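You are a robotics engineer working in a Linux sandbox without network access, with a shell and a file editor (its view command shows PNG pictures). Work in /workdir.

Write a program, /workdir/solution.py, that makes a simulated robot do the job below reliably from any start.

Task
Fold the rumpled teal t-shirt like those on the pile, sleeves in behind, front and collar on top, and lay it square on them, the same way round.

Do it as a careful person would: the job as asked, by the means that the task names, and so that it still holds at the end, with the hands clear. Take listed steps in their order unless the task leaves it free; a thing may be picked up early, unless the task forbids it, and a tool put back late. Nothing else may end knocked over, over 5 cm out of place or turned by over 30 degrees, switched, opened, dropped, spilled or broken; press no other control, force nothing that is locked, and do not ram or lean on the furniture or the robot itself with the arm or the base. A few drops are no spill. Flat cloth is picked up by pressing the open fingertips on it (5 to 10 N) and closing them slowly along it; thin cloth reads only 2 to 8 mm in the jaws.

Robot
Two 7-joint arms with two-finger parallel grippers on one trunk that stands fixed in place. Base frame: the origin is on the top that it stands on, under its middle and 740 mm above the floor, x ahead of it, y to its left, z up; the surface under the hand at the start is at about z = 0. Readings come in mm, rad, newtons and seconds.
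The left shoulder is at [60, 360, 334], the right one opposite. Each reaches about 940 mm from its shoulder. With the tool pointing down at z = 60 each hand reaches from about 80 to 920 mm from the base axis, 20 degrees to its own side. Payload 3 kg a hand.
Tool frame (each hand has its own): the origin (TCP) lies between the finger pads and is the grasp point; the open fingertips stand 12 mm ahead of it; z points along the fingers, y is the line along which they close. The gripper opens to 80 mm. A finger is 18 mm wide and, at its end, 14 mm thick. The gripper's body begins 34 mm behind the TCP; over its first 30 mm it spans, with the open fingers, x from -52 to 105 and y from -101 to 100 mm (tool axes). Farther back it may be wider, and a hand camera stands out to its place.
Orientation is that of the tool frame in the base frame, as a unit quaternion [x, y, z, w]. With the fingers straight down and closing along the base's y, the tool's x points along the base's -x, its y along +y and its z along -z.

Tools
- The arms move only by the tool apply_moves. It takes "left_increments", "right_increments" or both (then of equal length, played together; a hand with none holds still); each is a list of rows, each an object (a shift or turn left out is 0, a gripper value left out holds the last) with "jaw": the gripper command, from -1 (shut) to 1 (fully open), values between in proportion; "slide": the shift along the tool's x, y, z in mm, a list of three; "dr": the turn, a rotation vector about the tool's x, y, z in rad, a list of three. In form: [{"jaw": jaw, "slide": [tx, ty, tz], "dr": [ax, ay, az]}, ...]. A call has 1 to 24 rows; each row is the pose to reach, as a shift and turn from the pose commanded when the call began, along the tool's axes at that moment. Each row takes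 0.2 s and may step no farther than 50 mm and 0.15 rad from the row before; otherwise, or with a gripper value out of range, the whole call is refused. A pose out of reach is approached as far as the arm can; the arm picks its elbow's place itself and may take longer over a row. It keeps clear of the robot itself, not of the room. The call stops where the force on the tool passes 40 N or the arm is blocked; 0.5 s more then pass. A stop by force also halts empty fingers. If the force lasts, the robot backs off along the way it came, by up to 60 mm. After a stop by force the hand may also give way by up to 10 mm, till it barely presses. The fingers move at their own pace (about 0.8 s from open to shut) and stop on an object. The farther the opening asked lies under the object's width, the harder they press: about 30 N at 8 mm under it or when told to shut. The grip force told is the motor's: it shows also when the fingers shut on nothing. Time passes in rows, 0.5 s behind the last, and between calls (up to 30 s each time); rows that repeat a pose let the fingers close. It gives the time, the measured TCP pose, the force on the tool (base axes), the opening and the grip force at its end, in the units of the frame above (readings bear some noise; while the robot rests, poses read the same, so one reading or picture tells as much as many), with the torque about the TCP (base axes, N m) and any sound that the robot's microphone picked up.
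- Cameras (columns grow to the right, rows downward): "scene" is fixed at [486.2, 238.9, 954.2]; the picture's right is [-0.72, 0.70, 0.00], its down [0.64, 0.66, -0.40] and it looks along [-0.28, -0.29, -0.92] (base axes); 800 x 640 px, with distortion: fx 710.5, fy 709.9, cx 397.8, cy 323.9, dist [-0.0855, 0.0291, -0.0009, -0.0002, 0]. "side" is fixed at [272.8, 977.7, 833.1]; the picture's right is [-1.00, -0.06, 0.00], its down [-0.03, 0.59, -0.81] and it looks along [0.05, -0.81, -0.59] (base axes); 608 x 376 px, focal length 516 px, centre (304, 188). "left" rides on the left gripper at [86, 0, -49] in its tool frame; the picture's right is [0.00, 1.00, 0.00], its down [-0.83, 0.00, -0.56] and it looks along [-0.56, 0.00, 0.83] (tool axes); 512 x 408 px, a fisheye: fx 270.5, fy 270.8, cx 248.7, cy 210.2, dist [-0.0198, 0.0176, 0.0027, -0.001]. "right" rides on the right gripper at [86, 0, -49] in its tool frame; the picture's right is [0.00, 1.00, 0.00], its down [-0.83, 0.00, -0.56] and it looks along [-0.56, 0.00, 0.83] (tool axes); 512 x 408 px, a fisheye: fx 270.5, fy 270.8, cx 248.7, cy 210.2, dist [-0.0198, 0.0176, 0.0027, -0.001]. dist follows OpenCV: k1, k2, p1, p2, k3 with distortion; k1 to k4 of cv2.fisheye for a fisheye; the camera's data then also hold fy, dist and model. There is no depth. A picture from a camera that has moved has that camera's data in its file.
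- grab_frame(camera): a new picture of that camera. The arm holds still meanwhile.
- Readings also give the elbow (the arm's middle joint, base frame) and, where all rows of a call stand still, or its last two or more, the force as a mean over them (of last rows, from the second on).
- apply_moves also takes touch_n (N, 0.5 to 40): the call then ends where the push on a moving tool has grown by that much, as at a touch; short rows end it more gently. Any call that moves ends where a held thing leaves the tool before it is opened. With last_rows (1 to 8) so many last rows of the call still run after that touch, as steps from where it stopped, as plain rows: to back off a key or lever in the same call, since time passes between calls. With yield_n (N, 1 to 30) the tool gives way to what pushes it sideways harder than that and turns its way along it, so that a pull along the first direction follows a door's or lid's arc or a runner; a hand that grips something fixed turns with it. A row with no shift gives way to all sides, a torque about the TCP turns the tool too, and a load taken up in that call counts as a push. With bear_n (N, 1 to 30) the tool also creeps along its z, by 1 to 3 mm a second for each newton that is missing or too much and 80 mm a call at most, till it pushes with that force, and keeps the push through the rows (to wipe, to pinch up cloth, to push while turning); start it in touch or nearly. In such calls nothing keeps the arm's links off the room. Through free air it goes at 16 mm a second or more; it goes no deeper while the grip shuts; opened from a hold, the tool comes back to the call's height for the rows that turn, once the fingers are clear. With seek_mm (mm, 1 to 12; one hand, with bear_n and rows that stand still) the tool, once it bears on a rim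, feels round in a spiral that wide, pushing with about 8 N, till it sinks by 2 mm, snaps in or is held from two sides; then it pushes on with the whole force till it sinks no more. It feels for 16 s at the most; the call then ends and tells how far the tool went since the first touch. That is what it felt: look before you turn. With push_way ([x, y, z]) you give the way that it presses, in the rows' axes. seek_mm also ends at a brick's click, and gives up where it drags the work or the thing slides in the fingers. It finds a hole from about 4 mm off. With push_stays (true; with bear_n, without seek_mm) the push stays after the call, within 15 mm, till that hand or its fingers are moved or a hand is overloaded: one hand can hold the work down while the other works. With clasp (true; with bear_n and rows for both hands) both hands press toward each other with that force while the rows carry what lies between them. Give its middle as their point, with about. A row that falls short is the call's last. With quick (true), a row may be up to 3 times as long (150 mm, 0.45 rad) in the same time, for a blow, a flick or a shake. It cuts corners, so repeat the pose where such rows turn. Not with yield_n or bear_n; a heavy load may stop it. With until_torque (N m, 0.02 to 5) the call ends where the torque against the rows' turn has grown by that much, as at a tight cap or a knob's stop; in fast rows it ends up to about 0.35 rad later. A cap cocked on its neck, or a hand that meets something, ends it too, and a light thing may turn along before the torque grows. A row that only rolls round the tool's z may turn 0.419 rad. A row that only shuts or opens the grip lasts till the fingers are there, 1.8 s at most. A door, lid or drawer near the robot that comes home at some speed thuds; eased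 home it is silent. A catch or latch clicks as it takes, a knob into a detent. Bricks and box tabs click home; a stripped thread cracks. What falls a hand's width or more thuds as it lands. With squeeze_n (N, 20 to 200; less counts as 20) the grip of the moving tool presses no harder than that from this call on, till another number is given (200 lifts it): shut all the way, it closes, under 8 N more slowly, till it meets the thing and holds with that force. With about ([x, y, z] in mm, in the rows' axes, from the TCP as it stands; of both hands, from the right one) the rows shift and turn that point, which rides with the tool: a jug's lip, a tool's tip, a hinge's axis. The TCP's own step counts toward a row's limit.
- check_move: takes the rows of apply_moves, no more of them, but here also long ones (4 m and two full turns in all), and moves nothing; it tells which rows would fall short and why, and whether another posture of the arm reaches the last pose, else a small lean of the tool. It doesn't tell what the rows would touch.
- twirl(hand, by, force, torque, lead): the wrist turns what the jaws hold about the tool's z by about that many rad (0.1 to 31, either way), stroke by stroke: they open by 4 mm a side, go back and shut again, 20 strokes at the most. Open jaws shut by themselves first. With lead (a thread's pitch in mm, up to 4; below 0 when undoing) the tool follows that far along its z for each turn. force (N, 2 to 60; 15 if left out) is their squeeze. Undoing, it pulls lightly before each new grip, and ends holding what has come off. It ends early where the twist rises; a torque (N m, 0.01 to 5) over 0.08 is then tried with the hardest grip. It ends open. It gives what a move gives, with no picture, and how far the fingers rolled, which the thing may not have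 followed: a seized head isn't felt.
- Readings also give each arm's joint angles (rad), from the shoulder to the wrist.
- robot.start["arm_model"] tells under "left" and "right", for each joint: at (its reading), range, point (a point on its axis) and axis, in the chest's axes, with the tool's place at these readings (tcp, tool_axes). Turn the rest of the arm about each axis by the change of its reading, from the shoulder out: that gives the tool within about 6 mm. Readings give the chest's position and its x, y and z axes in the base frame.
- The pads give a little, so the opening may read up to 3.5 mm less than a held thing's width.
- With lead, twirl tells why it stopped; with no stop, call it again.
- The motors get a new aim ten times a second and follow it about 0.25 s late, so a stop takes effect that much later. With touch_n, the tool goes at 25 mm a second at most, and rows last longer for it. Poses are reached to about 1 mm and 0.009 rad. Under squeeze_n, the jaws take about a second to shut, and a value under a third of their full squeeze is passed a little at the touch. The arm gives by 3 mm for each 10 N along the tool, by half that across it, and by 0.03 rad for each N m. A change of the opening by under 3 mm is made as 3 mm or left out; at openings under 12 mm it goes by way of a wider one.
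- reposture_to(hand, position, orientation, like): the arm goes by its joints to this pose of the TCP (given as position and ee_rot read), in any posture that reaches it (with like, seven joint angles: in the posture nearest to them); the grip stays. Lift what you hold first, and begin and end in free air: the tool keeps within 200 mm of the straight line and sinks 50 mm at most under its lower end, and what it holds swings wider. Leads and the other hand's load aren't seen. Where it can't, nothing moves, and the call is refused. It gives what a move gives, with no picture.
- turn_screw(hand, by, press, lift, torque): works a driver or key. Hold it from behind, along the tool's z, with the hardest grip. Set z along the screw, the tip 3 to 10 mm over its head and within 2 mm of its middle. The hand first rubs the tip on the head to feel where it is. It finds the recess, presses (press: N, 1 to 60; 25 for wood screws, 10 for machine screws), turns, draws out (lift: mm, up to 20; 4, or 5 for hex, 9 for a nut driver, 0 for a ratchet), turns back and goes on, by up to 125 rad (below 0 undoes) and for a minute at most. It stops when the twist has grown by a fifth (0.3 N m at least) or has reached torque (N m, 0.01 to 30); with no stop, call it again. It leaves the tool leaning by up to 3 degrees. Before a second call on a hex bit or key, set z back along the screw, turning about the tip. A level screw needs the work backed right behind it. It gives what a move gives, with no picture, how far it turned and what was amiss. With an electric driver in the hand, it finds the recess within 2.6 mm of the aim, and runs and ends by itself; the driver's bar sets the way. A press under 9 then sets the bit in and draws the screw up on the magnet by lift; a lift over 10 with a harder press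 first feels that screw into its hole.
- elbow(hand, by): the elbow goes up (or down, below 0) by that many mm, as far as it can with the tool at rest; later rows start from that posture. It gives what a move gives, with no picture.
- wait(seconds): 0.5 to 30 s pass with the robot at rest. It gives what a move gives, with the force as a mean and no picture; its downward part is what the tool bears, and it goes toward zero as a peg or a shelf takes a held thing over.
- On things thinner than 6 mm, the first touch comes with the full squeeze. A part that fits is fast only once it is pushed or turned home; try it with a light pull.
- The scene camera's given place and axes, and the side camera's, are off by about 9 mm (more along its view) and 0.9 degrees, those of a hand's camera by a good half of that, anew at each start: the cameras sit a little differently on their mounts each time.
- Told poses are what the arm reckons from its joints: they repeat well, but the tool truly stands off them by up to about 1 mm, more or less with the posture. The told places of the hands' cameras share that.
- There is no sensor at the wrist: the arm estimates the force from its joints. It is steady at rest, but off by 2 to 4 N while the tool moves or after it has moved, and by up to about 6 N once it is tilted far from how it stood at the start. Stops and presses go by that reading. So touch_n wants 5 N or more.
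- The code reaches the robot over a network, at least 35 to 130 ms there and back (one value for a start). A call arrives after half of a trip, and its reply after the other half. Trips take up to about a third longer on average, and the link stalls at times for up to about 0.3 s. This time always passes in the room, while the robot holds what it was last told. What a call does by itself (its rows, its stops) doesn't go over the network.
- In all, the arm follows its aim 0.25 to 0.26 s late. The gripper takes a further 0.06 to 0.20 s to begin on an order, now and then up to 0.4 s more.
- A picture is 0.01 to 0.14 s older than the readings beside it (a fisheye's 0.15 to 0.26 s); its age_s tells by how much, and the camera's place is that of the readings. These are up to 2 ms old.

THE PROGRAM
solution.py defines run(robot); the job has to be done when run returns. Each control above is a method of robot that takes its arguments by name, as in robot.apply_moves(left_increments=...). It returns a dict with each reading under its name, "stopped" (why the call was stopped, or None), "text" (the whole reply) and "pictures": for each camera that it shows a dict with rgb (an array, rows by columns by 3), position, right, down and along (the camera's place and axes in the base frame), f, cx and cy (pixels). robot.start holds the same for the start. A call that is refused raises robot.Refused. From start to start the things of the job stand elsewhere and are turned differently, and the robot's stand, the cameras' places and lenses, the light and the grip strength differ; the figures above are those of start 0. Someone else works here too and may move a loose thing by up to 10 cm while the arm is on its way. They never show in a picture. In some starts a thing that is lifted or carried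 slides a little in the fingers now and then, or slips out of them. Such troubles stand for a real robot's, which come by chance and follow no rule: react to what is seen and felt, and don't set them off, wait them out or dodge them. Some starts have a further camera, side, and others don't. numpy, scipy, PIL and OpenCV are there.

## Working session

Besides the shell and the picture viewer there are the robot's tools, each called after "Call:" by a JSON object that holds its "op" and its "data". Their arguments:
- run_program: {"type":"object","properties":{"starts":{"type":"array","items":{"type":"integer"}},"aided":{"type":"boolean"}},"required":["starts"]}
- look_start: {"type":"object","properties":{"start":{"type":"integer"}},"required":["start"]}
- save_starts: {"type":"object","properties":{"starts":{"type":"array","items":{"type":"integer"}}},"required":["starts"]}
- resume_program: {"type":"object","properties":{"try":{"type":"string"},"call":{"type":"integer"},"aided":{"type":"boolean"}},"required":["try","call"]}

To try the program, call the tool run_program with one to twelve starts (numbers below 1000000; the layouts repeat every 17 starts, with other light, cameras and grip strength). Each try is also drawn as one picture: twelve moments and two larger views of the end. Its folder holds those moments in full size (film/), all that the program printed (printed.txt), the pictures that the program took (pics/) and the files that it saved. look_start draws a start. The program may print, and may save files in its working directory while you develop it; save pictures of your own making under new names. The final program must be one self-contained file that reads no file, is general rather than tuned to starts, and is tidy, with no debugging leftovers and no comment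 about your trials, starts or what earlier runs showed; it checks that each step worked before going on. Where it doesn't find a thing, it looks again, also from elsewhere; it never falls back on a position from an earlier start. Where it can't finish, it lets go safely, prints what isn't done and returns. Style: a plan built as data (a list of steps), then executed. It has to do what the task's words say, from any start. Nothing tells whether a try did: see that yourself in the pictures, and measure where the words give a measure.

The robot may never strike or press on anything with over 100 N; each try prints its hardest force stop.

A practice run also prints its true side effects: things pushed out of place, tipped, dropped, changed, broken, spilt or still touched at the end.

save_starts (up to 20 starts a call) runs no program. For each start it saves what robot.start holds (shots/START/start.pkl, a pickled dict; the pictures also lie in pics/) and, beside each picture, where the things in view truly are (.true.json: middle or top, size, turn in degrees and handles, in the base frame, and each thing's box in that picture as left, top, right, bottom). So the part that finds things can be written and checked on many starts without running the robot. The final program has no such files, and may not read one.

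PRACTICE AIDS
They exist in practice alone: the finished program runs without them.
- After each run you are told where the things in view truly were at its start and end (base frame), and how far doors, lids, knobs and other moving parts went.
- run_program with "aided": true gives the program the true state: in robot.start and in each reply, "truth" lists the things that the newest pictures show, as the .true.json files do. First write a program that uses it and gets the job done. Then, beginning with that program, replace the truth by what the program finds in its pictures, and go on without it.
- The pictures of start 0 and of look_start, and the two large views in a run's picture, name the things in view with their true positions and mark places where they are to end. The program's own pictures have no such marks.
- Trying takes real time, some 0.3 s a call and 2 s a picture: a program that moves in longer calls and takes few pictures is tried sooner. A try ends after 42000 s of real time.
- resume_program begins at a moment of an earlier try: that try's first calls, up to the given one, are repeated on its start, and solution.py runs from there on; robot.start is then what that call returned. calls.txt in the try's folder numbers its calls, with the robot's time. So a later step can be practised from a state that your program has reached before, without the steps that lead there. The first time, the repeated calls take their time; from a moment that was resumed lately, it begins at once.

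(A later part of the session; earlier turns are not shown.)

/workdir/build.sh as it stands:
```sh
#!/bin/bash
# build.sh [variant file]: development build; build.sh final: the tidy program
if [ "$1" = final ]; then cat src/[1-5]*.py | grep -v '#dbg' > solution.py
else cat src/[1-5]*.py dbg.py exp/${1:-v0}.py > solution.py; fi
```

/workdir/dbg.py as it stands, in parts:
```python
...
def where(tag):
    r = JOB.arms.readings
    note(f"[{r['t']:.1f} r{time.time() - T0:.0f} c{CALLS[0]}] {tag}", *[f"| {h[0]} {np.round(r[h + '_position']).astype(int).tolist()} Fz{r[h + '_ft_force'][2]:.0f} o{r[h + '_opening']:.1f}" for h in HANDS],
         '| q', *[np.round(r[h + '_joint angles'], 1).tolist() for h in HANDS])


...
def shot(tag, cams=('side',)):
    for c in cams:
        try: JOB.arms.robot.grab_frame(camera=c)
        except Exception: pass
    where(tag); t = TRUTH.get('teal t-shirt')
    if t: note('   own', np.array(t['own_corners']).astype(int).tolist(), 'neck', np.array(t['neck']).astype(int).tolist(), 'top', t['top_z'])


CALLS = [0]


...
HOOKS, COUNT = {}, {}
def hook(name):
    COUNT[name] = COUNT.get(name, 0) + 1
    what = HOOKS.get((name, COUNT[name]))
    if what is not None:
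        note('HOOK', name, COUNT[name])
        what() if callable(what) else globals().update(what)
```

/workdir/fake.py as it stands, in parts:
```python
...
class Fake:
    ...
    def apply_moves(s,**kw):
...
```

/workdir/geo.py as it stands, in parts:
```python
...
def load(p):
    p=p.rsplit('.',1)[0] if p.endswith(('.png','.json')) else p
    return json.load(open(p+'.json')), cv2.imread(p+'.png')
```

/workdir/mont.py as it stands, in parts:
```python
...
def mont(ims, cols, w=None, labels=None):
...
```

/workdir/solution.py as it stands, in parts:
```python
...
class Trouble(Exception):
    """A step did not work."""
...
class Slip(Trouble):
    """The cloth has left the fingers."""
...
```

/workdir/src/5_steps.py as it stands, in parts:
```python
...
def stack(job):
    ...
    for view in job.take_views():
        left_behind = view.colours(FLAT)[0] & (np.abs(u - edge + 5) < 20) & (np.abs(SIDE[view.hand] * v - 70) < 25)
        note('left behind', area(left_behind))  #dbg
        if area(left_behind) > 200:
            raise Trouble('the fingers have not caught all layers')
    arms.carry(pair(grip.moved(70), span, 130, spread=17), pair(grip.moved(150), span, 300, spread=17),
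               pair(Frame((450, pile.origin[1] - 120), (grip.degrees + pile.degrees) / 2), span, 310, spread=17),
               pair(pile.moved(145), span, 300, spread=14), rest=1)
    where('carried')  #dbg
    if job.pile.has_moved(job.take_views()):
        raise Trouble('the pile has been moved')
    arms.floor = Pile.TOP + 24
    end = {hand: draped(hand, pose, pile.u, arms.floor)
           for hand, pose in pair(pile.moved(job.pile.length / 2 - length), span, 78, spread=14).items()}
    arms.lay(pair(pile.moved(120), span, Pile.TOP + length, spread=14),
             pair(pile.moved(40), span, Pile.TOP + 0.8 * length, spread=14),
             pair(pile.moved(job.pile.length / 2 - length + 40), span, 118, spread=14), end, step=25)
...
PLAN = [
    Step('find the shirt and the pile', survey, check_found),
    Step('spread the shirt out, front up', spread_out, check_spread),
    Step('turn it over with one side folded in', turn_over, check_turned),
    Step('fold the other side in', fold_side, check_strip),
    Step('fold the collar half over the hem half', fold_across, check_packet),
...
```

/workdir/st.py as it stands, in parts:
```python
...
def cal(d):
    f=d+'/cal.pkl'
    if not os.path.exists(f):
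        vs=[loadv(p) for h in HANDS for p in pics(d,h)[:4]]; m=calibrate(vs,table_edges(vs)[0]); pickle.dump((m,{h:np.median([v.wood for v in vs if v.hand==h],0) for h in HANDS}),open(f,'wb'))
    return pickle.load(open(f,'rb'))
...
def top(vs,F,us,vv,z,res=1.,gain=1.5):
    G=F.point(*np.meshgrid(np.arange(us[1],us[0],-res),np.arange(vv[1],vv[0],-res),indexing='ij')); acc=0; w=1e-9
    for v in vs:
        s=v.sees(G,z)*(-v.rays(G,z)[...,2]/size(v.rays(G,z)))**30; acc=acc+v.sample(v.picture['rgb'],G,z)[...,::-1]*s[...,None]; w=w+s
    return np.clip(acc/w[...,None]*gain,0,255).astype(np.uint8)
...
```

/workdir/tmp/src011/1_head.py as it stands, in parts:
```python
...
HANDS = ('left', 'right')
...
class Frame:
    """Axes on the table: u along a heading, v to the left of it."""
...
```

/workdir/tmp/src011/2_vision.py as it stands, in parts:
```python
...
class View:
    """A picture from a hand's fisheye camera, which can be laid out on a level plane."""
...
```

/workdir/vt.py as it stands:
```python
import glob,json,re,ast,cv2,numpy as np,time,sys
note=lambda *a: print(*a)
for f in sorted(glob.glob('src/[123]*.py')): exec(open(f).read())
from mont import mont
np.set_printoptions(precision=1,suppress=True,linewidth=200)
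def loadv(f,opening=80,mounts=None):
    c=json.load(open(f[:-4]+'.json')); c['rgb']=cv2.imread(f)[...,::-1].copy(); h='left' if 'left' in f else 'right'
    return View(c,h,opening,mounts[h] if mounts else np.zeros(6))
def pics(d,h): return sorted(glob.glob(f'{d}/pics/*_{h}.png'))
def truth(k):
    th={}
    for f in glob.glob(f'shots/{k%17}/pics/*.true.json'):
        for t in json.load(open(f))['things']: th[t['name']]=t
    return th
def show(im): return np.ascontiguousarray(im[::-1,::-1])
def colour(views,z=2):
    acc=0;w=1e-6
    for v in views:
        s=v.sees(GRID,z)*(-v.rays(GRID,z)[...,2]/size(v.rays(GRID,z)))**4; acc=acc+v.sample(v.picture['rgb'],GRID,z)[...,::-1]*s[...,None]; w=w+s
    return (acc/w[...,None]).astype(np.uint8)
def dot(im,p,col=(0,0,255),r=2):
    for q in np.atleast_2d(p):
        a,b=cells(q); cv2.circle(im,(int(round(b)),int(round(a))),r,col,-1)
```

View /workdir/tmp/a.png

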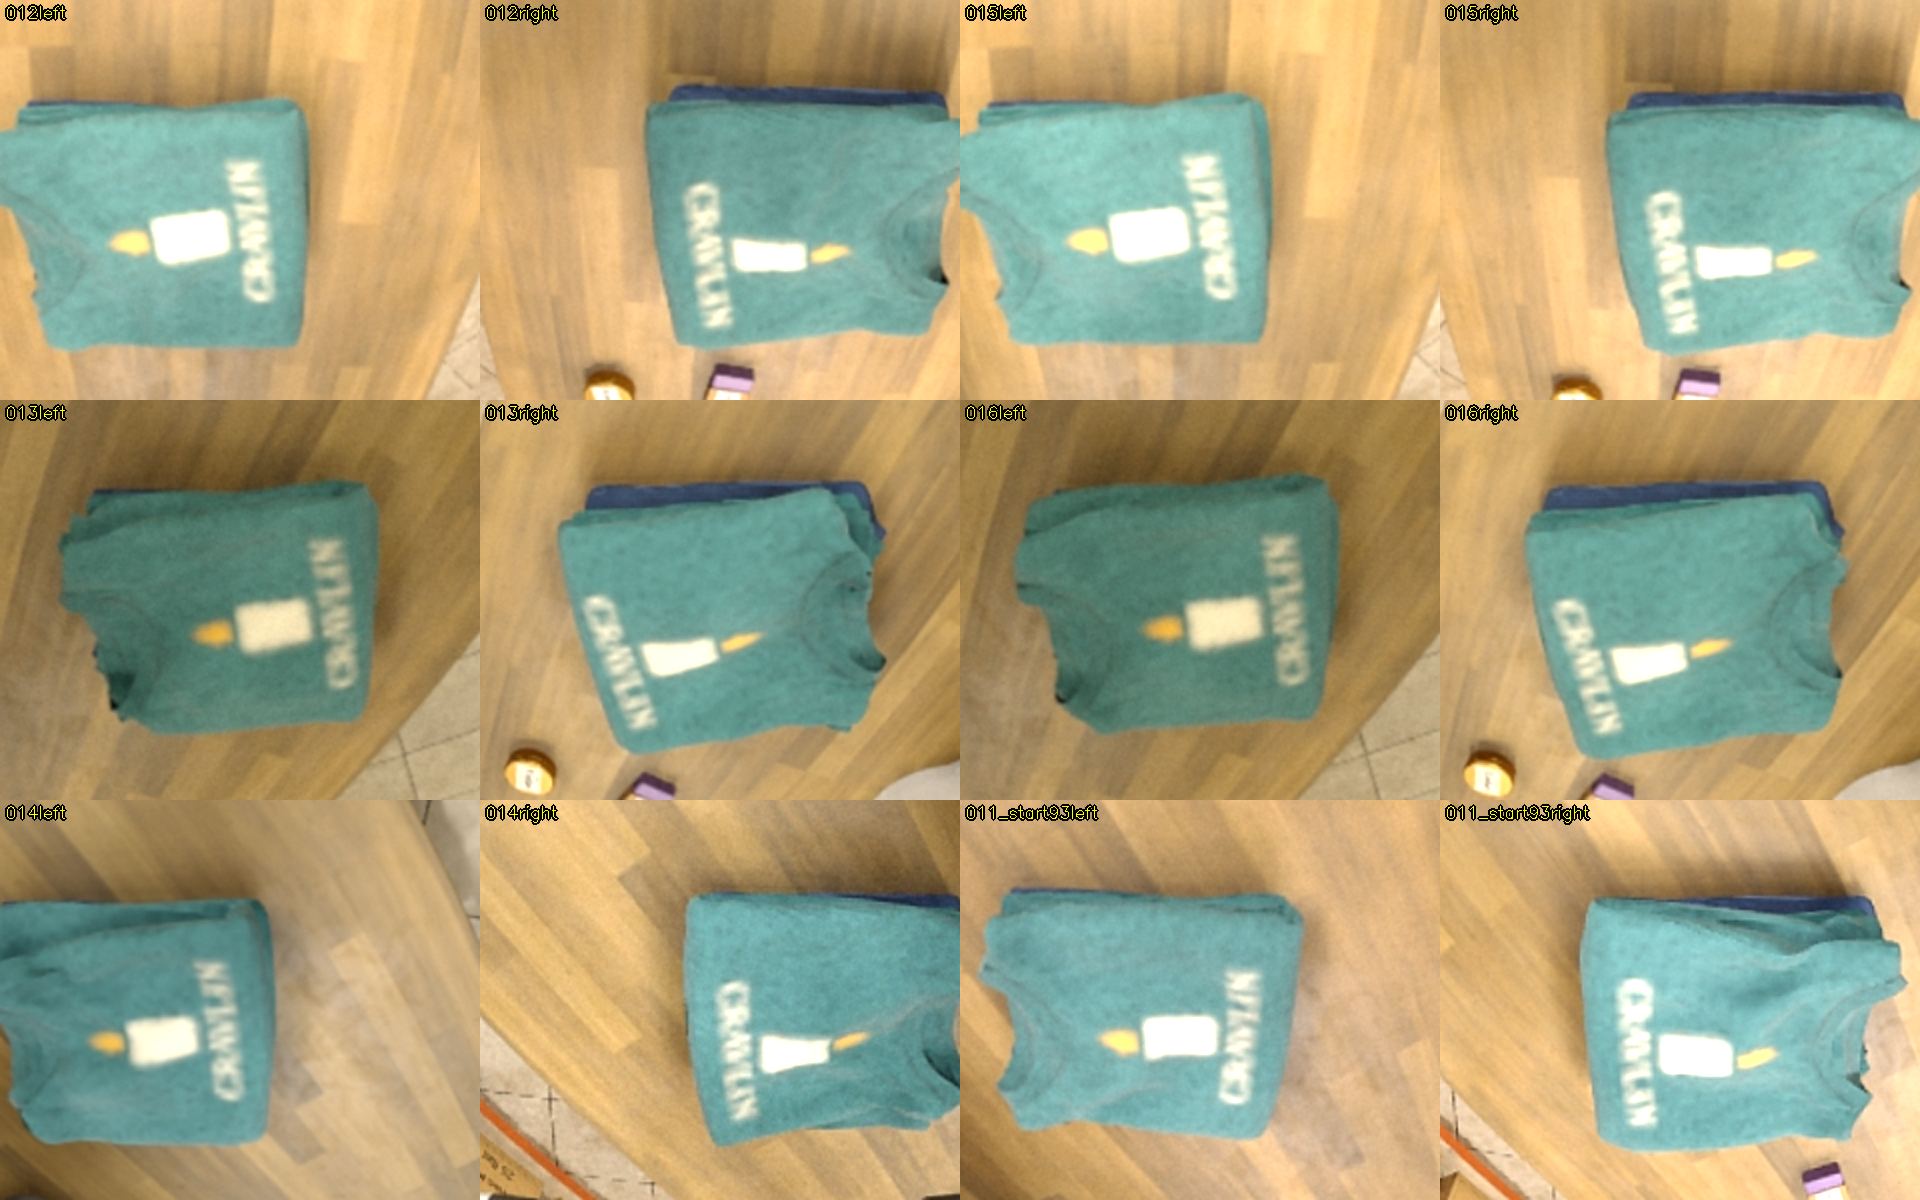

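```bash
cd /workdir
python - <<'E'
s=open('dbg.py').read()
s=s.replace("    where(tag); t = TRUTH.get('teal t-shirt')\n","    where(tag); t = TRUTH.get('teal t-shirt')\n",1)
s=s.replace("""'top', t['top_z'])


CALLS""","""'top', t['top_z'])
    hook(tag)


CALLS""")
open('dbg.py','w').write(s)
p='src/5_steps.py'; s=open(p).read()
s=s.replace("    where('carried')  #dbg","    shot('carried', ())  #dbg")
open(p,'w').write(s)
open('exp/v5.py','w').write('''
def slip(hand):
    def do():
        r = JOB.arms.robot
        r.apply_moves(**{hand + '_increments': [dict(jaw=-0.3)] * 3})
        JOB.arms.readings.update(r.apply_moves(**{hand + '_increments': [dict(jaw=-1)] * 2}))
        where('slipped')
        raise Slip('injected')
    return do


def fake(cls, counts):
    real, n = cls.has_moved, [0]

    def has_moved(self, *a):
        n[0] += 1
        return real(self, *a) or n[0] in counts
    cls.has_moved = has_moved


def respread():
    real = PLAN[1].check

    def check(job):
        real(job)
        if job.spreads == 1: raise Trouble('injected')
    PLAN[1] = PLAN[1]._replace(check=check)


def VARIANTS(k):
    if k in (4, 6, 12): respread()
    if k == 5: fake(Shape, (1, 3, 5, 7, 9))
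    if k in (7, 10): fake(Pile, (1,))
    if k == 15: HOOKS[('hang', 1)] = slip('left')
    if k == 2: HOOKS[('hang', 1)] = slip('right')
    if k == 1: HOOKS[('up', 1)] = slip('right')
    if k == 13: HOOKS[('rolled', 1)] = slip('left')
    if k == 16: HOOKS[('carried', 1)] = slip('right')
    return {}
''')
E
grep -n "hook(tag)" dbg.py; ./build.sh v5; python -c "import ast;ast.parse(open('/workdir/solution.py').read())"
```

```text
30:    hook(tag)
```

Call:
{"op": "run_program", "data": {"starts": [103,104,106,107,108,109,112,114,115,116,117,118], "aided": true}}

```text
start 103: the program ran to its end; ended at 62 s after 53 calls; force stops 0; side effects: none; picture: runs/017_start103/film.png
truly, at the start (base frame, mm): teal t-shirt middle [334.0, -299.0, 11.0], its own corners (two of the hem, then the upper outer ends) [[379.0, -153.0, 2.0], [545.0, -361.0, 2.0], [273.0, -454.0, 3.0], [262.0, -115.0, 1.0]], the middle of its top edge [218.0, -332.0, 3.0], 55% lying open; folded teal t-shirt middle [432.0, 261.0, 31.0], turned 106.0 degrees; folded blue t-shirt middle [423.0, 249.0, 10.0], turned 103.0 degrees
truly, at the end (base frame, mm): teal t-shirt middle [449.0, -12.0, 23.0], its own corners (two of the hem, then the upper outer ends) [[483.0, 1.0, 2.0], [414.0, -23.0, 8.0], [486.0, 39.0, 1.0], [344.0, 38.0, 8.0]], the middle of its top edge [448.0, 66.0, 10.0], 20% lying open; folded teal t-shirt middle [432.0, 261.0, 31.0], turned 106.0 degrees; folded blue t-shirt middle [423.0, 249.0, 10.0], turned 103.0 degrees
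truly, parts that move: green mailer left inner wall turns from 90 (shut) to 0 (open) degrees: -0 at the start, -0 to -0 on the way, -0 at the end; green mailer left wall top turns from 90 (shut) to 0 (open) degrees: -0 at the start, -0 to -0 on the way, -0 at the end; green mailer left outer wall turns from 90 (shut) to 0 (open) degrees: -0 at the start, -0 to -0 on the way, -0 at the end; green mailer left back ear turns from 90 (shut) to 0 (open) degrees: 0 at the start, 0 to 0 on the way, 0 at the end; green mailer left front ear turns from 90 (shut) to 0 (open) degrees: -0 at the start, -0 to -0 on the way, -0 at the end; green mailer left lid wing turns from 90 (shut) to 0 (open) degrees: 0 at the start, 0 to 0 on the way, 0 at the end
Setback in "turn it over with one side folded in": injected.
Not done (the shirt lies in a way from which no step can go on): turn it over with one side folded in; fold the other side in; fold the collar half over the hem half; lay it on the pile.

start 104: the program ran to its end; ended at 40 s after 36 calls; force stops 0; side effects: none; picture: runs/017_start104/film.png
truly, at the start (base frame, mm): teal t-shirt middle [315.0, -378.0, 11.0], its own corners (two of the hem, then the upper outer ends) [[398.0, -249.0, 2.0], [502.0, -494.0, 2.0], [216.0, -511.0, 3.0], [295.0, -182.0, 1.0]], the middle of its top edge [195.0, -378.0, 3.0], 55% lying open; folded teal t-shirt middle [338.0, 114.0, 31.0], turned 76.0 degrees; folded blue t-shirt middle [328.0, 115.0, 10.0], turned 73.0 degrees
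truly, at the end (base frame, mm): teal t-shirt middle [345.0, -198.0, 21.0], its own corners (two of the hem, then the upper outer ends) [[407.0, -245.0, 27.0], [384.0, -147.0, 14.0], [360.0, -26.0, 11.0], [249.0, -188.0, 1.0]], the middle of its top edge [369.0, -149.0, 2.0], 26% lying open; folded teal t-shirt middle [338.0, 114.0, 31.0], turned 76.0 degrees; folded blue t-shirt middle [328.0, 115.0, 10.0], turned 73.0 degrees
truly, parts that move: green mailer left inner wall turns from 90 (shut) to 0 (open) degrees: -0 at the start, -0 to -0 on the way, -0 at the end; green mailer left wall top turns from 90 (shut) to 0 (open) degrees: -0 at the start, -0 to -0 on the way, -0 at the end; green mailer left outer wall turns from 90 (shut) to 0 (open) degrees: -0 at the start, -0 to -0 on the way, -0 at the end; green mailer left front ear turns from 90 (shut) to 0 (open) degrees: -0 at the start, -0 to -0 on the way, -0 at the end; green mailer left back ear turns from 90 (shut) to 0 (open) degrees: 0 at the start, 0 to 0 on the way, 0 at the end; green mailer left lid wing turns from 90 (shut) to 0 (open) degrees: 0 at the start, 0 to 0 on the way, 0 at the end
Setback in "spread the shirt out, front up": injected.
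Not done (the shirt lies in a way from which no step can go on): spread the shirt out, front up; turn it over with one side folded in; fold the other side in; fold the collar half over the hem half; lay it on the pile.

start 106: the program ran to its end; ended at 41 s after 39 calls; force stops 0; side effects: none; picture: runs/017_start106/film.png
truly, at the start (base frame, mm): teal t-shirt middle [336.0, -301.0, 11.0], its own corners (two of the hem, then the upper outer ends) [[423.0, -176.0, 2.0], [517.0, -425.0, 2.0], [231.0, -430.0, 3.0], [324.0, -104.0, 1.0]], the middle of its top edge [215.0, -297.0, 3.0], 55% lying open; folded teal t-shirt middle [449.0, 172.0, 31.0], turned 90.0 degrees; folded blue t-shirt middle [439.0, 169.0, 10.0], turned 88.0 degrees
truly, at the end (base frame, mm): teal t-shirt middle [443.0, -172.0, 3.0], its own corners (two of the hem, then the upper outer ends) [[291.0, -395.0, 14.0], [576.0, -383.0, 13.0], [620.0, -60.0, -53.0], [286.0, -38.0, 11.0]], the middle of its top edge [436.0, 20.0, 2.0], 88% lying open; folded teal t-shirt middle [449.0, 172.0, 31.0], turned 90.0 degrees; folded blue t-shirt middle [439.0, 169.0, 10.0], turned 88.0 degrees
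truly, parts that move: green mailer left inner wall turns from 90 (shut) to 0 (open) degrees: -0 at the start, -0 to -0 on the way, -0 at the end; green mailer left wall top turns from 90 (shut) to 0 (open) degrees: -0 at the start, -0 to -0 on the way, -0 at the end; green mailer left outer wall turns from 90 (shut) to 0 (open) degrees: -0 at the start, -0 to -0 on the way, -0 at the end
Setback in "spread the shirt out, front up": injected.
Not done (the shirt lies in a way from which no step can go on): spread the shirt out, front up; turn it over with one side folded in; fold the other side in; fold the collar half over the hem half; lay it on the pile.

start 107: the program ran to its end; ended at 169 s after 166 calls; force stops 0; side effects: none; picture: runs/017_start107/film.png
truly, at the start (base frame, mm): teal t-shirt middle [357.0, -290.0, 11.0], its own corners (two of the hem, then the upper outer ends) [[366.0, -136.0, 2.0], [577.0, -299.0, 2.0], [336.0, -454.0, 3.0], [244.0, -128.0, 1.0]], the middle of its top edge [253.0, -349.0, 3.0], 55% lying open; folded teal t-shirt middle [402.0, 224.0, 31.0], turned 113.0 degrees; folded blue t-shirt middle [395.0, 217.0, 10.0], turned 111.0 degrees
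truly, at the end (base frame, mm): teal t-shirt middle [454.0, -224.0, 13.0], its own corners (two of the hem, then the upper outer ends) [[503.0, -324.0, 19.0], [432.0, -331.0, 9.0], [509.0, -232.0, 22.0], [425.0, -232.0, 5.0]], the middle of its top edge [454.0, -325.0, 17.0], 26% lying open; folded teal t-shirt middle [402.0, 224.0, 31.0], turned 113.0 degrees
truly, parts that move: green mailer left inner wall turns from 90 (shut) to 0 (open) degrees: -0 at the start, -0 to -0 on the way, -0 at the end; green mailer left wall top turns from 90 (shut) to 0 (open) degrees: -0 at the start, -0 to -0 on the way, -0 at the end; green mailer left outer wall turns from 90 (shut) to 0 (open) degrees: -0 at the start, -0 to -0 on the way, -0 at the end; green mailer left back ear turns from 90 (shut) to 0 (open) degrees: 0 at the start, 0 to 0 on the way, 0 at the end; green mailer left lid wing turns from 90 (shut) to 0 (open) degrees: 0 at the start, 0 to 0 on the way, 0 at the end; green mailer left front ear turns from 90 (shut) to 0 (open) degrees: -0 at the start, -0 to -0 on the way, -0 at the end
Setback in "spread the shirt out, front up": the shirt has been moved.
Setback in "turn it over with one side folded in": the shirt has been moved.
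Setback in "fold the other side in": the shirt has been moved.
Setback in "fold the collar half over the hem half": the shirt has been moved.
Setback in "lay it on the pile": the shirt has been moved.
Setback in "lay it on the pile": a hand did not get through (out of reach).
Not done (too many setbacks): lay it on the pile.

start 108: the program ran to its end; ended at 139 s after 114 calls; force stops 0; side effects: none; picture: runs/017_start108/film.png
truly, at the start (base frame, mm): teal t-shirt middle [316.0, -267.0, 11.0], its own corners (two of the hem, then the upper outer ends) [[363.0, -121.0, 2.0], [526.0, -332.0, 2.0], [254.0, -421.0, 3.0], [247.0, -82.0, 1.0]], the middle of its top edge [200.0, -298.0, 3.0], 55% lying open; folded teal t-shirt middle [337.0, 130.0, 31.0], turned 106.0 degrees; folded blue t-shirt middle [327.0, 118.0, 10.0], turned 103.0 degrees
truly, at the end (base frame, mm): teal t-shirt middle [434.0, -330.0, 1.0], its own corners (two of the hem, then the upper outer ends) [[260.0, -442.0, 11.0], [538.0, -447.0, 24.0], [570.0, -285.0, -116.0], [298.0, -224.0, 14.0]], the middle of its top edge [452.0, -175.0, 2.0], 56% lying open; folded teal t-shirt middle [337.0, 130.0, 31.0], turned 106.0 degrees; folded blue t-shirt middle [327.0, 118.0, 10.0], turned 103.0 degrees
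truly, parts that move: green mailer left inner wall turns from 90 (shut) to 0 (open) degrees: -0 at the start, -0 to -0 on the way, -0 at the end; green mailer left wall top turns from 90 (shut) to 0 (open) degrees: -0 at the start, -0 to -0 on the way, -0 at the end; green mailer left outer wall turns from 90 (shut) to 0 (open) degrees: -0 at the start, -0 to -0 on the way, -0 at the end; green mailer left front ear turns from 90 (shut) to 0 (open) degrees: -0 at the start, -0 to -0 on the way, -0 at the end; green mailer left back ear turns from 90 (shut) to 0 (open) degrees: 0 at the start, 0 to 0 on the way, 0 at the end
Setback in "spread the shirt out, front up": injected.
Setback in "spread the shirt out, front up": a hand did not get through (out of reach).
Setback in "spread the shirt out, front up": a hand did not get through (out of reach).
Setback in "spread the shirt out, front up": a hand did not get through (out of reach).
Setback in "spread the shirt out, front up": a hand did not get through (out of reach).
Setback in "spread the shirt out, front up": a hand did not get through (out of reach).
Not done (too many setbacks): spread the shirt out, front up; turn it over with one side folded in; fold the other side in; fold the collar half over the hem half; lay it on the pile.

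start 109: the program ran to its end; ended at 125 s after 104 calls; force stops 0; side effects: none; picture: runs/017_start109/film.png
truly, at the start (base frame, mm): teal t-shirt middle [296.0, -102.0, 11.0], its own corners (two of the hem, then the upper outer ends) [[340.0, 45.0, 2.0], [508.0, -163.0, 2.0], [237.0, -258.0, 3.0], [223.0, 81.0, 1.0]], the middle of its top edge [181.0, -136.0, 3.0], 55% lying open; folded teal t-shirt middle [280.0, 350.0, 31.0], turned 95.0 degrees
truly, at the end (base frame, mm): teal t-shirt middle [434.0, -267.0, 16.0], its own corners (two of the hem, then the upper outer ends) [[482.0, -361.0, 19.0], [416.0, -347.0, 16.0], [472.0, -258.0, 27.0], [416.0, -280.0, 5.0]], the middle of its top edge [443.0, -351.0, 16.0], 24% lying open; folded teal t-shirt middle [280.0, 350.0, 31.0], turned 95.0 degrees
truly, parts that move: green mailer left inner wall turns from 90 (shut) to 0 (open) degrees: -0 at the start, -0 to -0 on the way, -0 at the end
Setback in "lay it on the pile": the pile has been moved.
Not done (the shirt lies in a way from which no step can go on): lay it on the pile.

start 112: the program ran to its end; ended at 149 s after 125 calls; force stops 0; side effects: none; picture: runs/017_start112/film.png
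truly, at the start (base frame, mm): teal t-shirt middle [316.0, -314.0, 11.0], its own corners (two of the hem, then the upper outer ends) [[374.0, -172.0, 2.0], [521.0, -394.0, 2.0], [242.0, -462.0, 3.0], [261.0, -124.0, 1.0]], the middle of its top edge [198.0, -336.0, 3.0], 55% lying open; folded teal t-shirt middle [305.0, 182.0, 31.0], turned 63.0 degrees; folded blue t-shirt middle [296.0, 178.0, 10.0], turned 61.0 degrees
truly, at the end (base frame, mm): teal t-shirt middle [322.0, 174.0, 57.0], its own corners (two of the hem, then the upper outer ends) [[222.0, 174.0, 51.0], [239.0, 232.0, 57.0], [306.0, 130.0, 69.0], [317.0, 204.0, 50.0]], the middle of its top edge [255.0, 216.0, 62.0], 24% lying open; folded teal t-shirt middle [305.0, 182.0, 31.0], turned 63.0 degrees; folded blue t-shirt middle [296.0, 178.0, 10.0], turned 61.0 degrees; wax bar middle [360.0, 470.0, 9.0], turned 82.0 degrees; candle tin middle [480.0, 480.0, 10.0], turned 100.0 degrees
truly, parts that move: green mailer left inner wall turns from 90 (shut) to 0 (open) degrees: -0 at the start, -0 to -0 on the way, -0 at the end; green mailer left wall top turns from 90 (shut) to 0 (open) degrees: -0 at the start, -0 to -0 on the way, -0 at the end; green mailer left outer wall turns from 90 (shut) to 0 (open) degrees: -0 at the start, -0 to -0 on the way, -0 at the end; green mailer left back ear turns from 90 (shut) to 0 (open) degrees: 0 at the start, 0 to 0 on the way, 0 at the end; green mailer left lid wing turns from 90 (shut) to 0 (open) degrees: 0 at the start, 0 to 0 on the way, 0 at the end
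Setback in "lay it on the pile": the pile has been moved.
The shirt lies folded on the pile.

start 114: the program ran to its end; ended at 38 s after 39 calls; force stops 0; side effects: none; picture: runs/017_start114/film.png
truly, at the start (base frame, mm): teal t-shirt middle [309.0, -135.0, 11.0], its own corners (two of the hem, then the upper outer ends) [[406.0, -16.0, 2.0], [481.0, -272.0, 2.0], [194.0, -256.0, 3.0], [311.0, 62.0, 1.0]], the middle of its top edge [189.0, -122.0, 3.0], 54% lying open; folded teal t-shirt middle [307.0, 198.0, 31.0], turned 67.0 degrees; folded blue t-shirt middle [298.0, 194.0, 10.0], turned 65.0 degrees
truly, at the end (base frame, mm): teal t-shirt middle [419.0, -160.0, 0.0], its own corners (two of the hem, then the upper outer ends) [[273.0, -380.0, 9.0], [548.0, -377.0, 17.0], [567.0, -55.0, -91.0], [261.0, -23.0, 12.0]], the middle of its top edge [415.0, 30.0, 2.0], 85% lying open; folded teal t-shirt middle [307.0, 198.0, 31.0], turned 67.0 degrees; folded blue t-shirt middle [298.0, 194.0, 10.0], turned 65.0 degrees
truly, parts that move: green mailer left inner wall turns from 90 (shut) to 0 (open) degrees: -0 at the start, -0 to -0 on the way, -0 at the end; green mailer left wall top turns from 90 (shut) to 0 (open) degrees: -0 at the start, -0 to -0 on the way, -0 at the end
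Setback in "spread the shirt out, front up": injected.
Not done (the shirt lies in a way from which no step can go on): spread the shirt out, front up; turn it over with one side folded in; fold the other side in; fold the collar half over the hem half; lay it on the pile.

start 115: the program ran to its end; ended at 130 s after 109 calls; force stops 0; side effects: none; picture: runs/017_start115/film.png
truly, at the start (base frame, mm): teal t-shirt middle [341.0, -336.0, 11.0], its own corners (two of the hem, then the upper outer ends) [[409.0, -198.0, 2.0], [539.0, -431.0, 2.0], [256.0, -478.0, 3.0], [300.0, -142.0, 1.0]], the middle of its top edge [221.0, -349.0, 3.0], 55% lying open; folded teal t-shirt middle [297.0, 157.0, 31.0], turned 116.0 degrees; folded blue t-shirt middle [290.0, 152.0, 10.0], turned 113.0 degrees
truly, at the end (base frame, mm): teal t-shirt middle [411.0, -326.0, 12.0], its own corners (two of the hem, then the upper outer ends) [[599.0, -423.0, 2.0], [613.0, -180.0, 4.0], [372.0, -344.0, 9.0], [329.0, -370.0, 1.0]], the middle of its top edge [279.0, -391.0, 3.0], 49% lying open; folded teal t-shirt middle [297.0, 157.0, 31.0], turned 116.0 degrees; folded blue t-shirt middle [290.0, 152.0, 10.0], turned 113.0 degrees
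truly, parts that move: green mailer left inner wall turns from 90 (shut) to 0 (open) degrees: -0 at the start, -0 to -0 on the way, -0 at the end; green mailer left wall top turns from 90 (shut) to 0 (open) degrees: -0 at the start, -0 to -0 on the way, -0 at the end; green mailer left outer wall turns from 90 (shut) to 0 (open) degrees: -0 at the start, -0 to -0 on the way, -0 at the end; green mailer left back ear turns from 90 (shut) to 0 (open) degrees: 0 at the start, 0 to 0 on the way, 0 at the end; green mailer left front ear turns from 90 (shut) to 0 (open) degrees: -0 at the start, -0 to -0 on the way, -0 at the end; green mailer left lid wing turns from 90 (shut) to 0 (open) degrees: 0 at the start, 0 to 0 on the way, 0 at the end
Setback in "fold the collar half over the hem half": injected.
Setback in "spread the shirt out, front up": the shirt does not lie flat.
Not done (the shirt lies in a way from which no step can go on): spread the shirt out, front up; turn it over with one side folded in; fold the other side in; fold the collar half over the hem half; lay it on the pile.

start 116: the program ran to its end; ended at 114 s after 95 calls; force stops 0; side effects: none; picture: runs/017_start116/film.png
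truly, at the start (base frame, mm): teal t-shirt middle [297.0, -153.0, 11.0], its own corners (two of the hem, then the upper outer ends) [[351.0, -9.0, 2.0], [503.0, -228.0, 2.0], [226.0, -303.0, 3.0], [237.0, 36.0, 1.0]], the middle of its top edge [179.0, -178.0, 3.0], 55% lying open; folded teal t-shirt middle [272.0, 221.0, 31.0], turned 116.0 degrees; folded blue t-shirt middle [265.0, 215.0, 10.0], turned 113.0 degrees
truly, at the end (base frame, mm): teal t-shirt middle [270.0, 228.0, 54.0], its own corners (two of the hem, then the upper outer ends) [[209.0, 125.0, 55.0], [167.0, 223.0, 53.0], [280.0, 175.0, 53.0], [264.0, 237.0, 46.0]], the middle of its top edge [181.0, 179.0, 46.0], 29% lying open; folded teal t-shirt middle [272.0, 221.0, 31.0], turned 116.0 degrees; wax bar middle [310.0, 520.0, 9.0], turned 82.0 degrees; folded blue t-shirt middle [265.0, 215.0, 10.0], turned 113.0 degrees; candle tin middle [430.0, 530.0, 10.0], turned 100.0 degrees; green mailer left inner wall middle [405.0, 656.0, 2.0], turned to -0.0 degrees (shut 90.0, open 0.0)
truly, parts that move: green mailer left inner wall turns from 90 (shut) to 0 (open) degrees: -0 at the start, -0 to -0 on the way, -0 at the end
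The shirt lies folded on the pile.

start 117: the program ran to its end; ended at 38 s after 36 calls; force stops 0; side effects: none; picture: runs/017_start117/film.png
truly, at the start (base frame, mm): teal t-shirt middle [386.0, -312.0, 11.0], its own corners (two of the hem, then the upper outer ends) [[442.0, -169.0, 2.0], [592.0, -390.0, 2.0], [314.0, -462.0, 3.0], [328.0, -123.0, 1.0]], the middle of its top edge [268.0, -336.0, 3.0], 55% lying open; folded teal t-shirt middle [388.0, 137.0, 31.0], turned 81.0 degrees; folded blue t-shirt middle [378.0, 140.0, 10.0], turned 79.0 degrees
truly, at the end (base frame, mm): teal t-shirt middle [526.0, -321.0, 25.0], its own corners (two of the hem, then the upper outer ends) [[501.0, -321.0, 56.0], [582.0, -396.0, 6.0], [567.0, -354.0, 1.0], [523.0, -179.0, 39.0]], the middle of its top edge [506.0, -321.0, 9.0], 22% lying open; folded teal t-shirt middle [388.0, 137.0, 31.0], turned 81.0 degrees; folded blue t-shirt middle [378.0, 140.0, 10.0], turned 79.0 degrees
truly, parts that move: green mailer left inner wall turns from 90 (shut) to 0 (open) degrees: -0 at the start, -0 to -0 on the way, -0 at the end; green mailer left wall top turns from 90 (shut) to 0 (open) degrees: -0 at the start, -0 to -0 on the way, -0 at the end; green mailer left outer wall turns from 90 (shut) to 0 (open) degrees: -0 at the start, -0 to -0 on the way, -0 at the end
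Setback in "spread the shirt out, front up": injected.
Not done (the shirt lies in a way from which no step can go on): spread the shirt out, front up; turn it over with one side folded in; fold the other side in; fold the collar half over the hem half; lay it on the pile.

start 118: the program ran to its end; ended at 122 s after 104 calls; force stops 0; side effects: none; picture: runs/017_start118/film.png
truly, at the start (base frame, mm): teal t-shirt middle [370.0, -323.0, 11.0], its own corners (two of the hem, then the upper outer ends) [[412.0, -175.0, 2.0], [582.0, -380.0, 2.0], [313.0, -479.0, 3.0], [294.0, -140.0, 1.0]], the middle of its top edge [255.0, -358.0, 3.0], 55% lying open; folded teal t-shirt middle [416.0, 243.0, 31.0], turned 116.0 degrees; folded blue t-shirt middle [409.0, 238.0, 10.0], turned 113.0 degrees
truly, at the end (base frame, mm): teal t-shirt middle [398.0, -214.0, 26.0], its own corners (two of the hem, then the upper outer ends) [[478.0, -184.0, 2.0], [421.0, -306.0, 3.0], [469.0, -219.0, 15.0], [402.0, -192.0, 21.0]], the middle of its top edge [447.0, -264.0, 42.0], 18% lying open; folded teal t-shirt middle [416.0, 243.0, 31.0], turned 116.0 degrees; folded blue t-shirt middle [409.0, 238.0, 10.0], turned 113.0 degrees
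truly, parts that move: green mailer left inner wall turns from 90 (shut) to 0 (open) degrees: -0 at the start, -0 to -0 on the way, -0 at the end; green mailer left wall top turns from 90 (shut) to 0 (open) degrees: -0 at the start, -0 to -0 on the way, -0 at the end; green mailer left outer wall turns from 90 (shut) to 0 (open) degrees: -0 at the start, -0 to -0 on the way, -0 at the end; green mailer left front ear turns from 90 (shut) to 0 (open) degrees: -0 at the start, -0 to -0 on the way, -0 at the end; green mailer left back ear turns from 90 (shut) to 0 (open) degrees: 0 at the start, 0 to 0 on the way, 0 at the end; green mailer left lid wing turns from 90 (shut) to 0 (open) degrees: 0 at the start, 0 to 0 on the way, 0 at the end
Setback in "lay it on the pile": injected.
Not done (the shirt lies in a way from which no step can go on): lay it on the pile.
```

```bash
cd /workdir; f(){ grep -v '  pic\|^   own' runs/017_start$1/log.txt | tail -$2 | cut -c1-${3:-250}; }; echo 107; f 107 9 330; echo 108; f 108 60 | head -30; echo 106; f 106 7; echo 114; f 114 6;  echo 109; f 109 12 170
```

```text
107
packet [ 444.7 -113.4] 93.164 length 205.83 width 188.227 print 3592.0 area 37604.0
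GOING ON with 5
moved? 0.0
[153.9 r1679 c154] pinched | l [386, -295, 19] Fz8 o8.9 | r [525, -286, 19] Fz9 o8.1 | q [1.0, 1.0, 0.2, 1.3, -0.5, 0.9, 1.5] [1.9, -1.4, -1.9, 2.2, -1.4, 1.3, -2.3]
stack 148 -201.985 length 164.985
left behind 0.0
left behind 0.0
  NOTE None right hand out of reach, approached as far as the arm can: row 21 (row 21: joint 1 at its end (1 is at the shoulder); short by 24.0 mm and 0.087 rad)
[160.3 r1945 c162] TROUBLE a hand did not get through (out of reach) | l [439, 230, 305] Fz1 o8.1 | r [529, 105, 306] Fz0 o7.4 | q [0.8, -0.6, -0.5, 2.7, -0.3, 0.7, -0.3] [2.9, -1.1, -1.6, 1.6, -0.9, 1.4, -1.1]
108
layout 6 {}
table 556.0 -568.0 pile [338.3 127.6] 16.587 217.416 178.493
[5.8 r45 c11] END survey | l [420, 10, 308] Fz-2 o80.0 | r [420, -370, 310] Fz0 o80.0 | q [1.0, -0.0, -0.2, 2.2, -0.1, 1.2, -0.7] [0.1, -0.6, -0.0, 2.7, -0.2, 1.0, -1.4]
hem run 196.0 79788.0
hem run 196.0 79788.0
moved? 0.0
[16.6 r193 c16] pinched | l [368, -129, 14] Fz6 o3.5 | r [516, -322, 16] Fz7 o3.5 | q [1.0, 0.6, -0.0, 2.1, 0.1, 0.3, -0.2] [0.1, 0.5, -0.0, 2.5, 0.3, 0.2, -2.2]
hem [array([ 366.7, -126.7]), array([ 516.1, -323. ])] 26.102 274 lay 401.0 17.019 -427.981
[21.0 r308 c18] hang | l [265, 15, 438] Fz-0 o3.2 | r [536, 18, 438] Fz-0 o3.2 | q [0.9, -0.6, 0.2, 2.4, -0.2, 1.2, 1.1] [0.4, 0.3, 0.2, 1.4, 0.1, 1.7, -2.5]
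[24.9 r420 c20] laid | l [274, -429, 26] Fz-1 o3.2 | r [535, -429, 25] Fz0 o3.5 | q [1.0, 1.3, 0.5, 1.0, -0.2, 0.7, 1.2] [0.1, 0.5, -0.2, 2.3, -0.2, 0.6, -3.0]
[30.6 r491 c27] END spread_out | l [400, -42, 309] Fz1 o80.0 | r [401, -424, 309] Fz-0 o79.8 | q [0.4, 0.0, 0.5, 2.1, -0.1, 1.2, -0.6] [-0.2, -0.6, 0.0, 2.7, -0.2, 1.0, -1.6]
flat [406.1 -32.5] -87.543 422.954 297.283 126108.0
[30.6 r497 c31] TROUBLE injected | l [400, -42, 309] Fz1 o80.0 | r [401, -424, 309] Fz-0 o79.8 | q [0.4, 0.0, 0.5, 2.1, -0.1, 1.2, -0.6] [-0.2, -0.6, 0.0, 2.7, -0.2, 1.0, -1.6]
flat [406.1 -32.2] -87.455 423.327 296.218 126256.0
hem run 212.0 126256.0
GOING ON with 1
hem run 212.0 126256.0
  NOTE None left hand out of reach, approached as far as the arm can: row 7 (row 7: the arm would meet the other arm; short by 37.0 mm and 0.07 rad)
  NOTE None left hand out of reach, approached as far as the arm can: row 12 (row 12: the arm would meet the other arm; short by 27.0 mm and 0.105 rad)
[50.8 r558 c47] TROUBLE a hand did not get through (out of reach) | l [274, -409, 155] Fz0 o35.7 | r [549, -458, 148] Fz0 o36.0 | q [1.1, 1.1, 0.5, 0.9, -0.5, 1.2, 1.3] [0.3, 0.2, -0.5, 2.4, 0.2, 0.7, -3.4]
flat [404.9 -33.6] -87.084 423.443 295.917 126168.0
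hem run 196.0 126168.0
GOING ON with 1
hem run 196.0 126168.0
  NOTE None left hand out of reach, approached as far as the arm can: row 8 (row 8: the arm would meet the other arm; short by 22.0 mm and 0.07 rad)
  NOTE None left hand out of reach, approached as far as the arm can: row 13 (row 13: the arm would meet the other arm; short by 32.0 mm and 0.14 rad)
[74.3 r618 c63] TROUBLE a hand did not get through (out of reach) | l [275, -406, 158] Fz-1 o36.0 | r [547, -456, 149] Fz0 o35.7 | q [1.0, 1.1, 0.6, 0.9, -0.7, 1.2, 1.4] [0.6, 0.2, -0.8, 2.4, 0.3, 0.7, -3.4]
  NOTE None left hand out of reach, approached as far as the arm can: row 2 (row 2: the arm would meet the other arm; short by 21.0 mm and 0.017 rad)
flat [406.7 -32.9] -87.508 422.651 296.242 126112.0
hem run 200.0 126112.0
106
[21.8 r352 c18] hang | l [295, 76, 436] Fz-0 o3.1 | r [569, 76, 441] Fz-2 o3.1 | q [0.6, -0.7, 0.3, 2.5, 0.0, 1.2, 0.8] [0.6, 0.6, 0.2, 1.0, 0.1, 1.8, -2.4]
[26.5 r490 c20] laid | l [299, -366, 25] Fz-0 o3.1 | r [570, -367, 24] Fz0 o3.1 | q [0.8, 1.2, 0.6, 1.3, -0.4, 0.7, 1.3] [0.2, 0.6, -0.2, 2.2, -0.1, 0.6, -3.0]
[31.8 r549 c27] END spread_out | l [435, 17, 311] Fz-1 o79.8 | r [434, -362, 310] Fz-1 o80.1 | q [0.0, -0.0, 0.7, 2.1, -0.1, 1.2, -0.8] [0.1, -0.5, -0.0, 2.6, -0.2, 1.0, -1.4]
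flat [433.2  29.9] -87.041 429.575 305.2 130552.0
[31.8 r555 c31] TROUBLE injected | l [435, 17, 311] Fz-1 o79.8 | r [434, -362, 310] Fz-1 o80.1 | q [0.0, -0.0, 0.7, 2.1, -0.1, 1.2, -0.8] [0.1, -0.5, -0.0, 2.6, -0.2, 1.0, -1.4]
flat [433.9  21.9] -86.85 423.187 304.288 130872.0
hem run 200.0 130872.0
114
[23.3 r413 c20] laid | l [277, -360, 24] Fz2 o3.1 | r [539, -361, 24] Fz-1 o3.5 | q [0.7, 1.2, 0.7, 1.4, -0.6, 0.7, 1.4] [0.2, 0.5, -0.1, 2.3, -0.2, 0.6, -3.0]
[29.2 r491 c27] END spread_out | l [402, 24, 309] Fz-1 o80.0 | r [402, -357, 309] Fz1 o80.0 | q [-0.8, 0.6, 1.8, 2.2, -0.7, 1.4, -0.2] [0.0, -0.6, 0.1, 2.7, -0.2, 1.1, -1.4]
flat [416.4  35.6] -88.277 422.852 301.832 125748.0
[29.2 r496 c31] TROUBLE injected | l [402, 24, 309] Fz-1 o80.0 | r [402, -357, 309] Fz1 o80.0 | q [-0.8, 0.6, 1.8, 2.2, -0.7, 1.4, -0.2] [0.0, -0.6, 0.1, 2.7, -0.2, 1.1, -1.4]
flat [416.5  34.6] -87.949 421.907 301.472 125684.0
hem run 168.0 125684.0
109
moved? 0.0
[95.5 r1435 c79] pinched | l [367, -323, 18] Fz9 o7.5 | r [506, -311, 19] Fz9 o8.3 | q [1.2, 1.1, 0.0, 1.2, -0.4, 0.9, 1.5] [0.5, 0.5, -0.4, 2.3, 0.5, 0.6, -3.5]
stack 148 -206.789 length 169.789
left behind 0.0
left behind 0.0
[105.2 r1743 c84] carried | l [421, 434, 300] Fz-1 o6.8 | r [430, 286, 300] Fz-0 o7.7 | q [0.9, -1.1, -1.1, 2.6, -0.7, 1.3, -1.2] [1.3, 0.6, -0.4, 1.4, 0.4, 1.0, -0.8]
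pile moved? 0.0
[105.2 r1776 c90] TROUBLE the pile has been moved | l [421, 434, 300] Fz-1 o6.8 | r [430, 286, 300] Fz-0 o7.7 | q [0.9, -1.1, -1.1, 2.6, -0.7, 1.3, -1.2] [1.3, 0.6, -0.4,
packet [ 423.7 -179.4] 96.052 length 190.003 width 194.148 print 640.0 area 32164.0
strip [ 442.6 -359.3] 95.887 length 179.458 width 192.838 197.481 print 640.0
turned [ 322.2 -196.2] -80.047 length 184.805 width 182.616 out -0.87 print 640.0
hem run 132.0 32164.0
```

```bash
cd /workdir && python - <<'E'
from st import *
ims=[];lab=[]
for s in (103,104,117,118,109,115,106,108,114,112,116,107):
    d=f'runs/017_start{s}'; m,w=cal(d); L,R=pics(d,'left'),pics(d,'right')
    k=-1
    vs=[]
    for f,h in zip((L[k],R[k]),HANDS):
        c=json.load(open(f[:-4]+'.json')); c['rgb']=cv2.imread(f)[...,::-1].copy(); vs.append(View(c,h,80,m[h],w[h]))
    c=(vs[0].position+vs[1].position)[:2]/2
    ims.append(top(vs,Frame([410,c[1]],0),(-230,230),(-270,270),10 if s not in(112,116) else 55,1.3,1.3)); lab.append(s)
cv2.imwrite('tmp/a.png',mont(ims,4,None,lab))
E
grep -h "VERDICT\|laid on" runs/017_start11[26]/log.txt; for s in 107 109 112 115 116 118; do echo $s $(grep 'pinched' runs/017_start$s/log.txt | sed -E 's/.* o([0-9.]+) \| r .* o([0-9.]+) \| q.*/\1,\2/' | tr '\n' ' ') $(grep -E '^(packet|left behind)' runs/017_start$s/log.txt | cut -c1-70| tr '\n' ' '); done
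```

```text
VERDICT centre [19, 1] turn 3.9 box [176. 173.] top 90.0 neck [-60, 8] 62.0 own [[-70, -45], [-82, 15], [24, -46], [1, 25]] open 0.24
laid on pile: height 72 candle 60.327 8.975 turn 6.003 overhang 12.894
VERDICT centre [1, 7] turn -0.8 box [188. 181.] top 81.0 neck [-100, 2] 46.0 own [[-99, -59], [-93, 48], [-13, -45], [0, 18]] open 0.29
laid on pile: height 66 candle 14.537 14.727 turn 1.001 overhang 26.364
107 3.3,3.7 4.4,4.4 4.1,3.0 4.1,3.7 8.9,8.1 packet [430.1 23.5] 94.7 length 429.861 width 182.795 print 0.0 area packet [ 444.9 -113.1] 93.107 length 206.024 width 188.444 print 4720. packet [ 444.7 -113.4] 93.164 length 205.83 width 188.227 print 3592.0 left behind 0.0 left behind 0.0
109 3.2,3.6 5.4,5.8 2.9,2.9 4.1,2.6 7.5,8.3 packet [ 423.1 -134.8] 93.809 length 207.815 width 191.789 print 3512. left behind 0.0 left behind 0.0 packet [ 423.7 -179.4] 96.052 length 190.003 width 194.148 print 640.0
112 3.5,3.5 3.8,4.6 3.0,3.0 3.0,4.9 8.9,8.1 10.8,8.9 packet [ 448.7 -119.2] 92.914 length 201.618 width 185.655 print 4484. left behind 0.0 left behind 0.0 packet [ 461.8 -152. ] 89.119 length 175.031 width 187.939 print 2276. left behind 0.0 left behind 0.0
115 4.2,3.6 5.1,3.4 4.2,4.0 3.9,4.4 4.5,5.1 packet [434.2 31.4] 95.148 length 343.999 width 183.571 print 0.0 are
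116 2.7,2.7 3.9,3.1 2.0,2.0 3.9,4.3 8.2,9.4 packet [ 427.7 -138.2] 92.864 length 201.311 width 198.495 print 4768. left behind 0.0 left behind 0.0
118 3.4,4.2 3.8,3.4 2.7,4.2 4.6,3.0 8.7,8.4 packet [ 437.2 -115.1] 93.486 length 207.12 width 187.857 print 3292.0 left behind 0.0 left behind 0.0 packet [ 395. -137.9] 96.012 length 176.392 width 171.426 print 212.0
```

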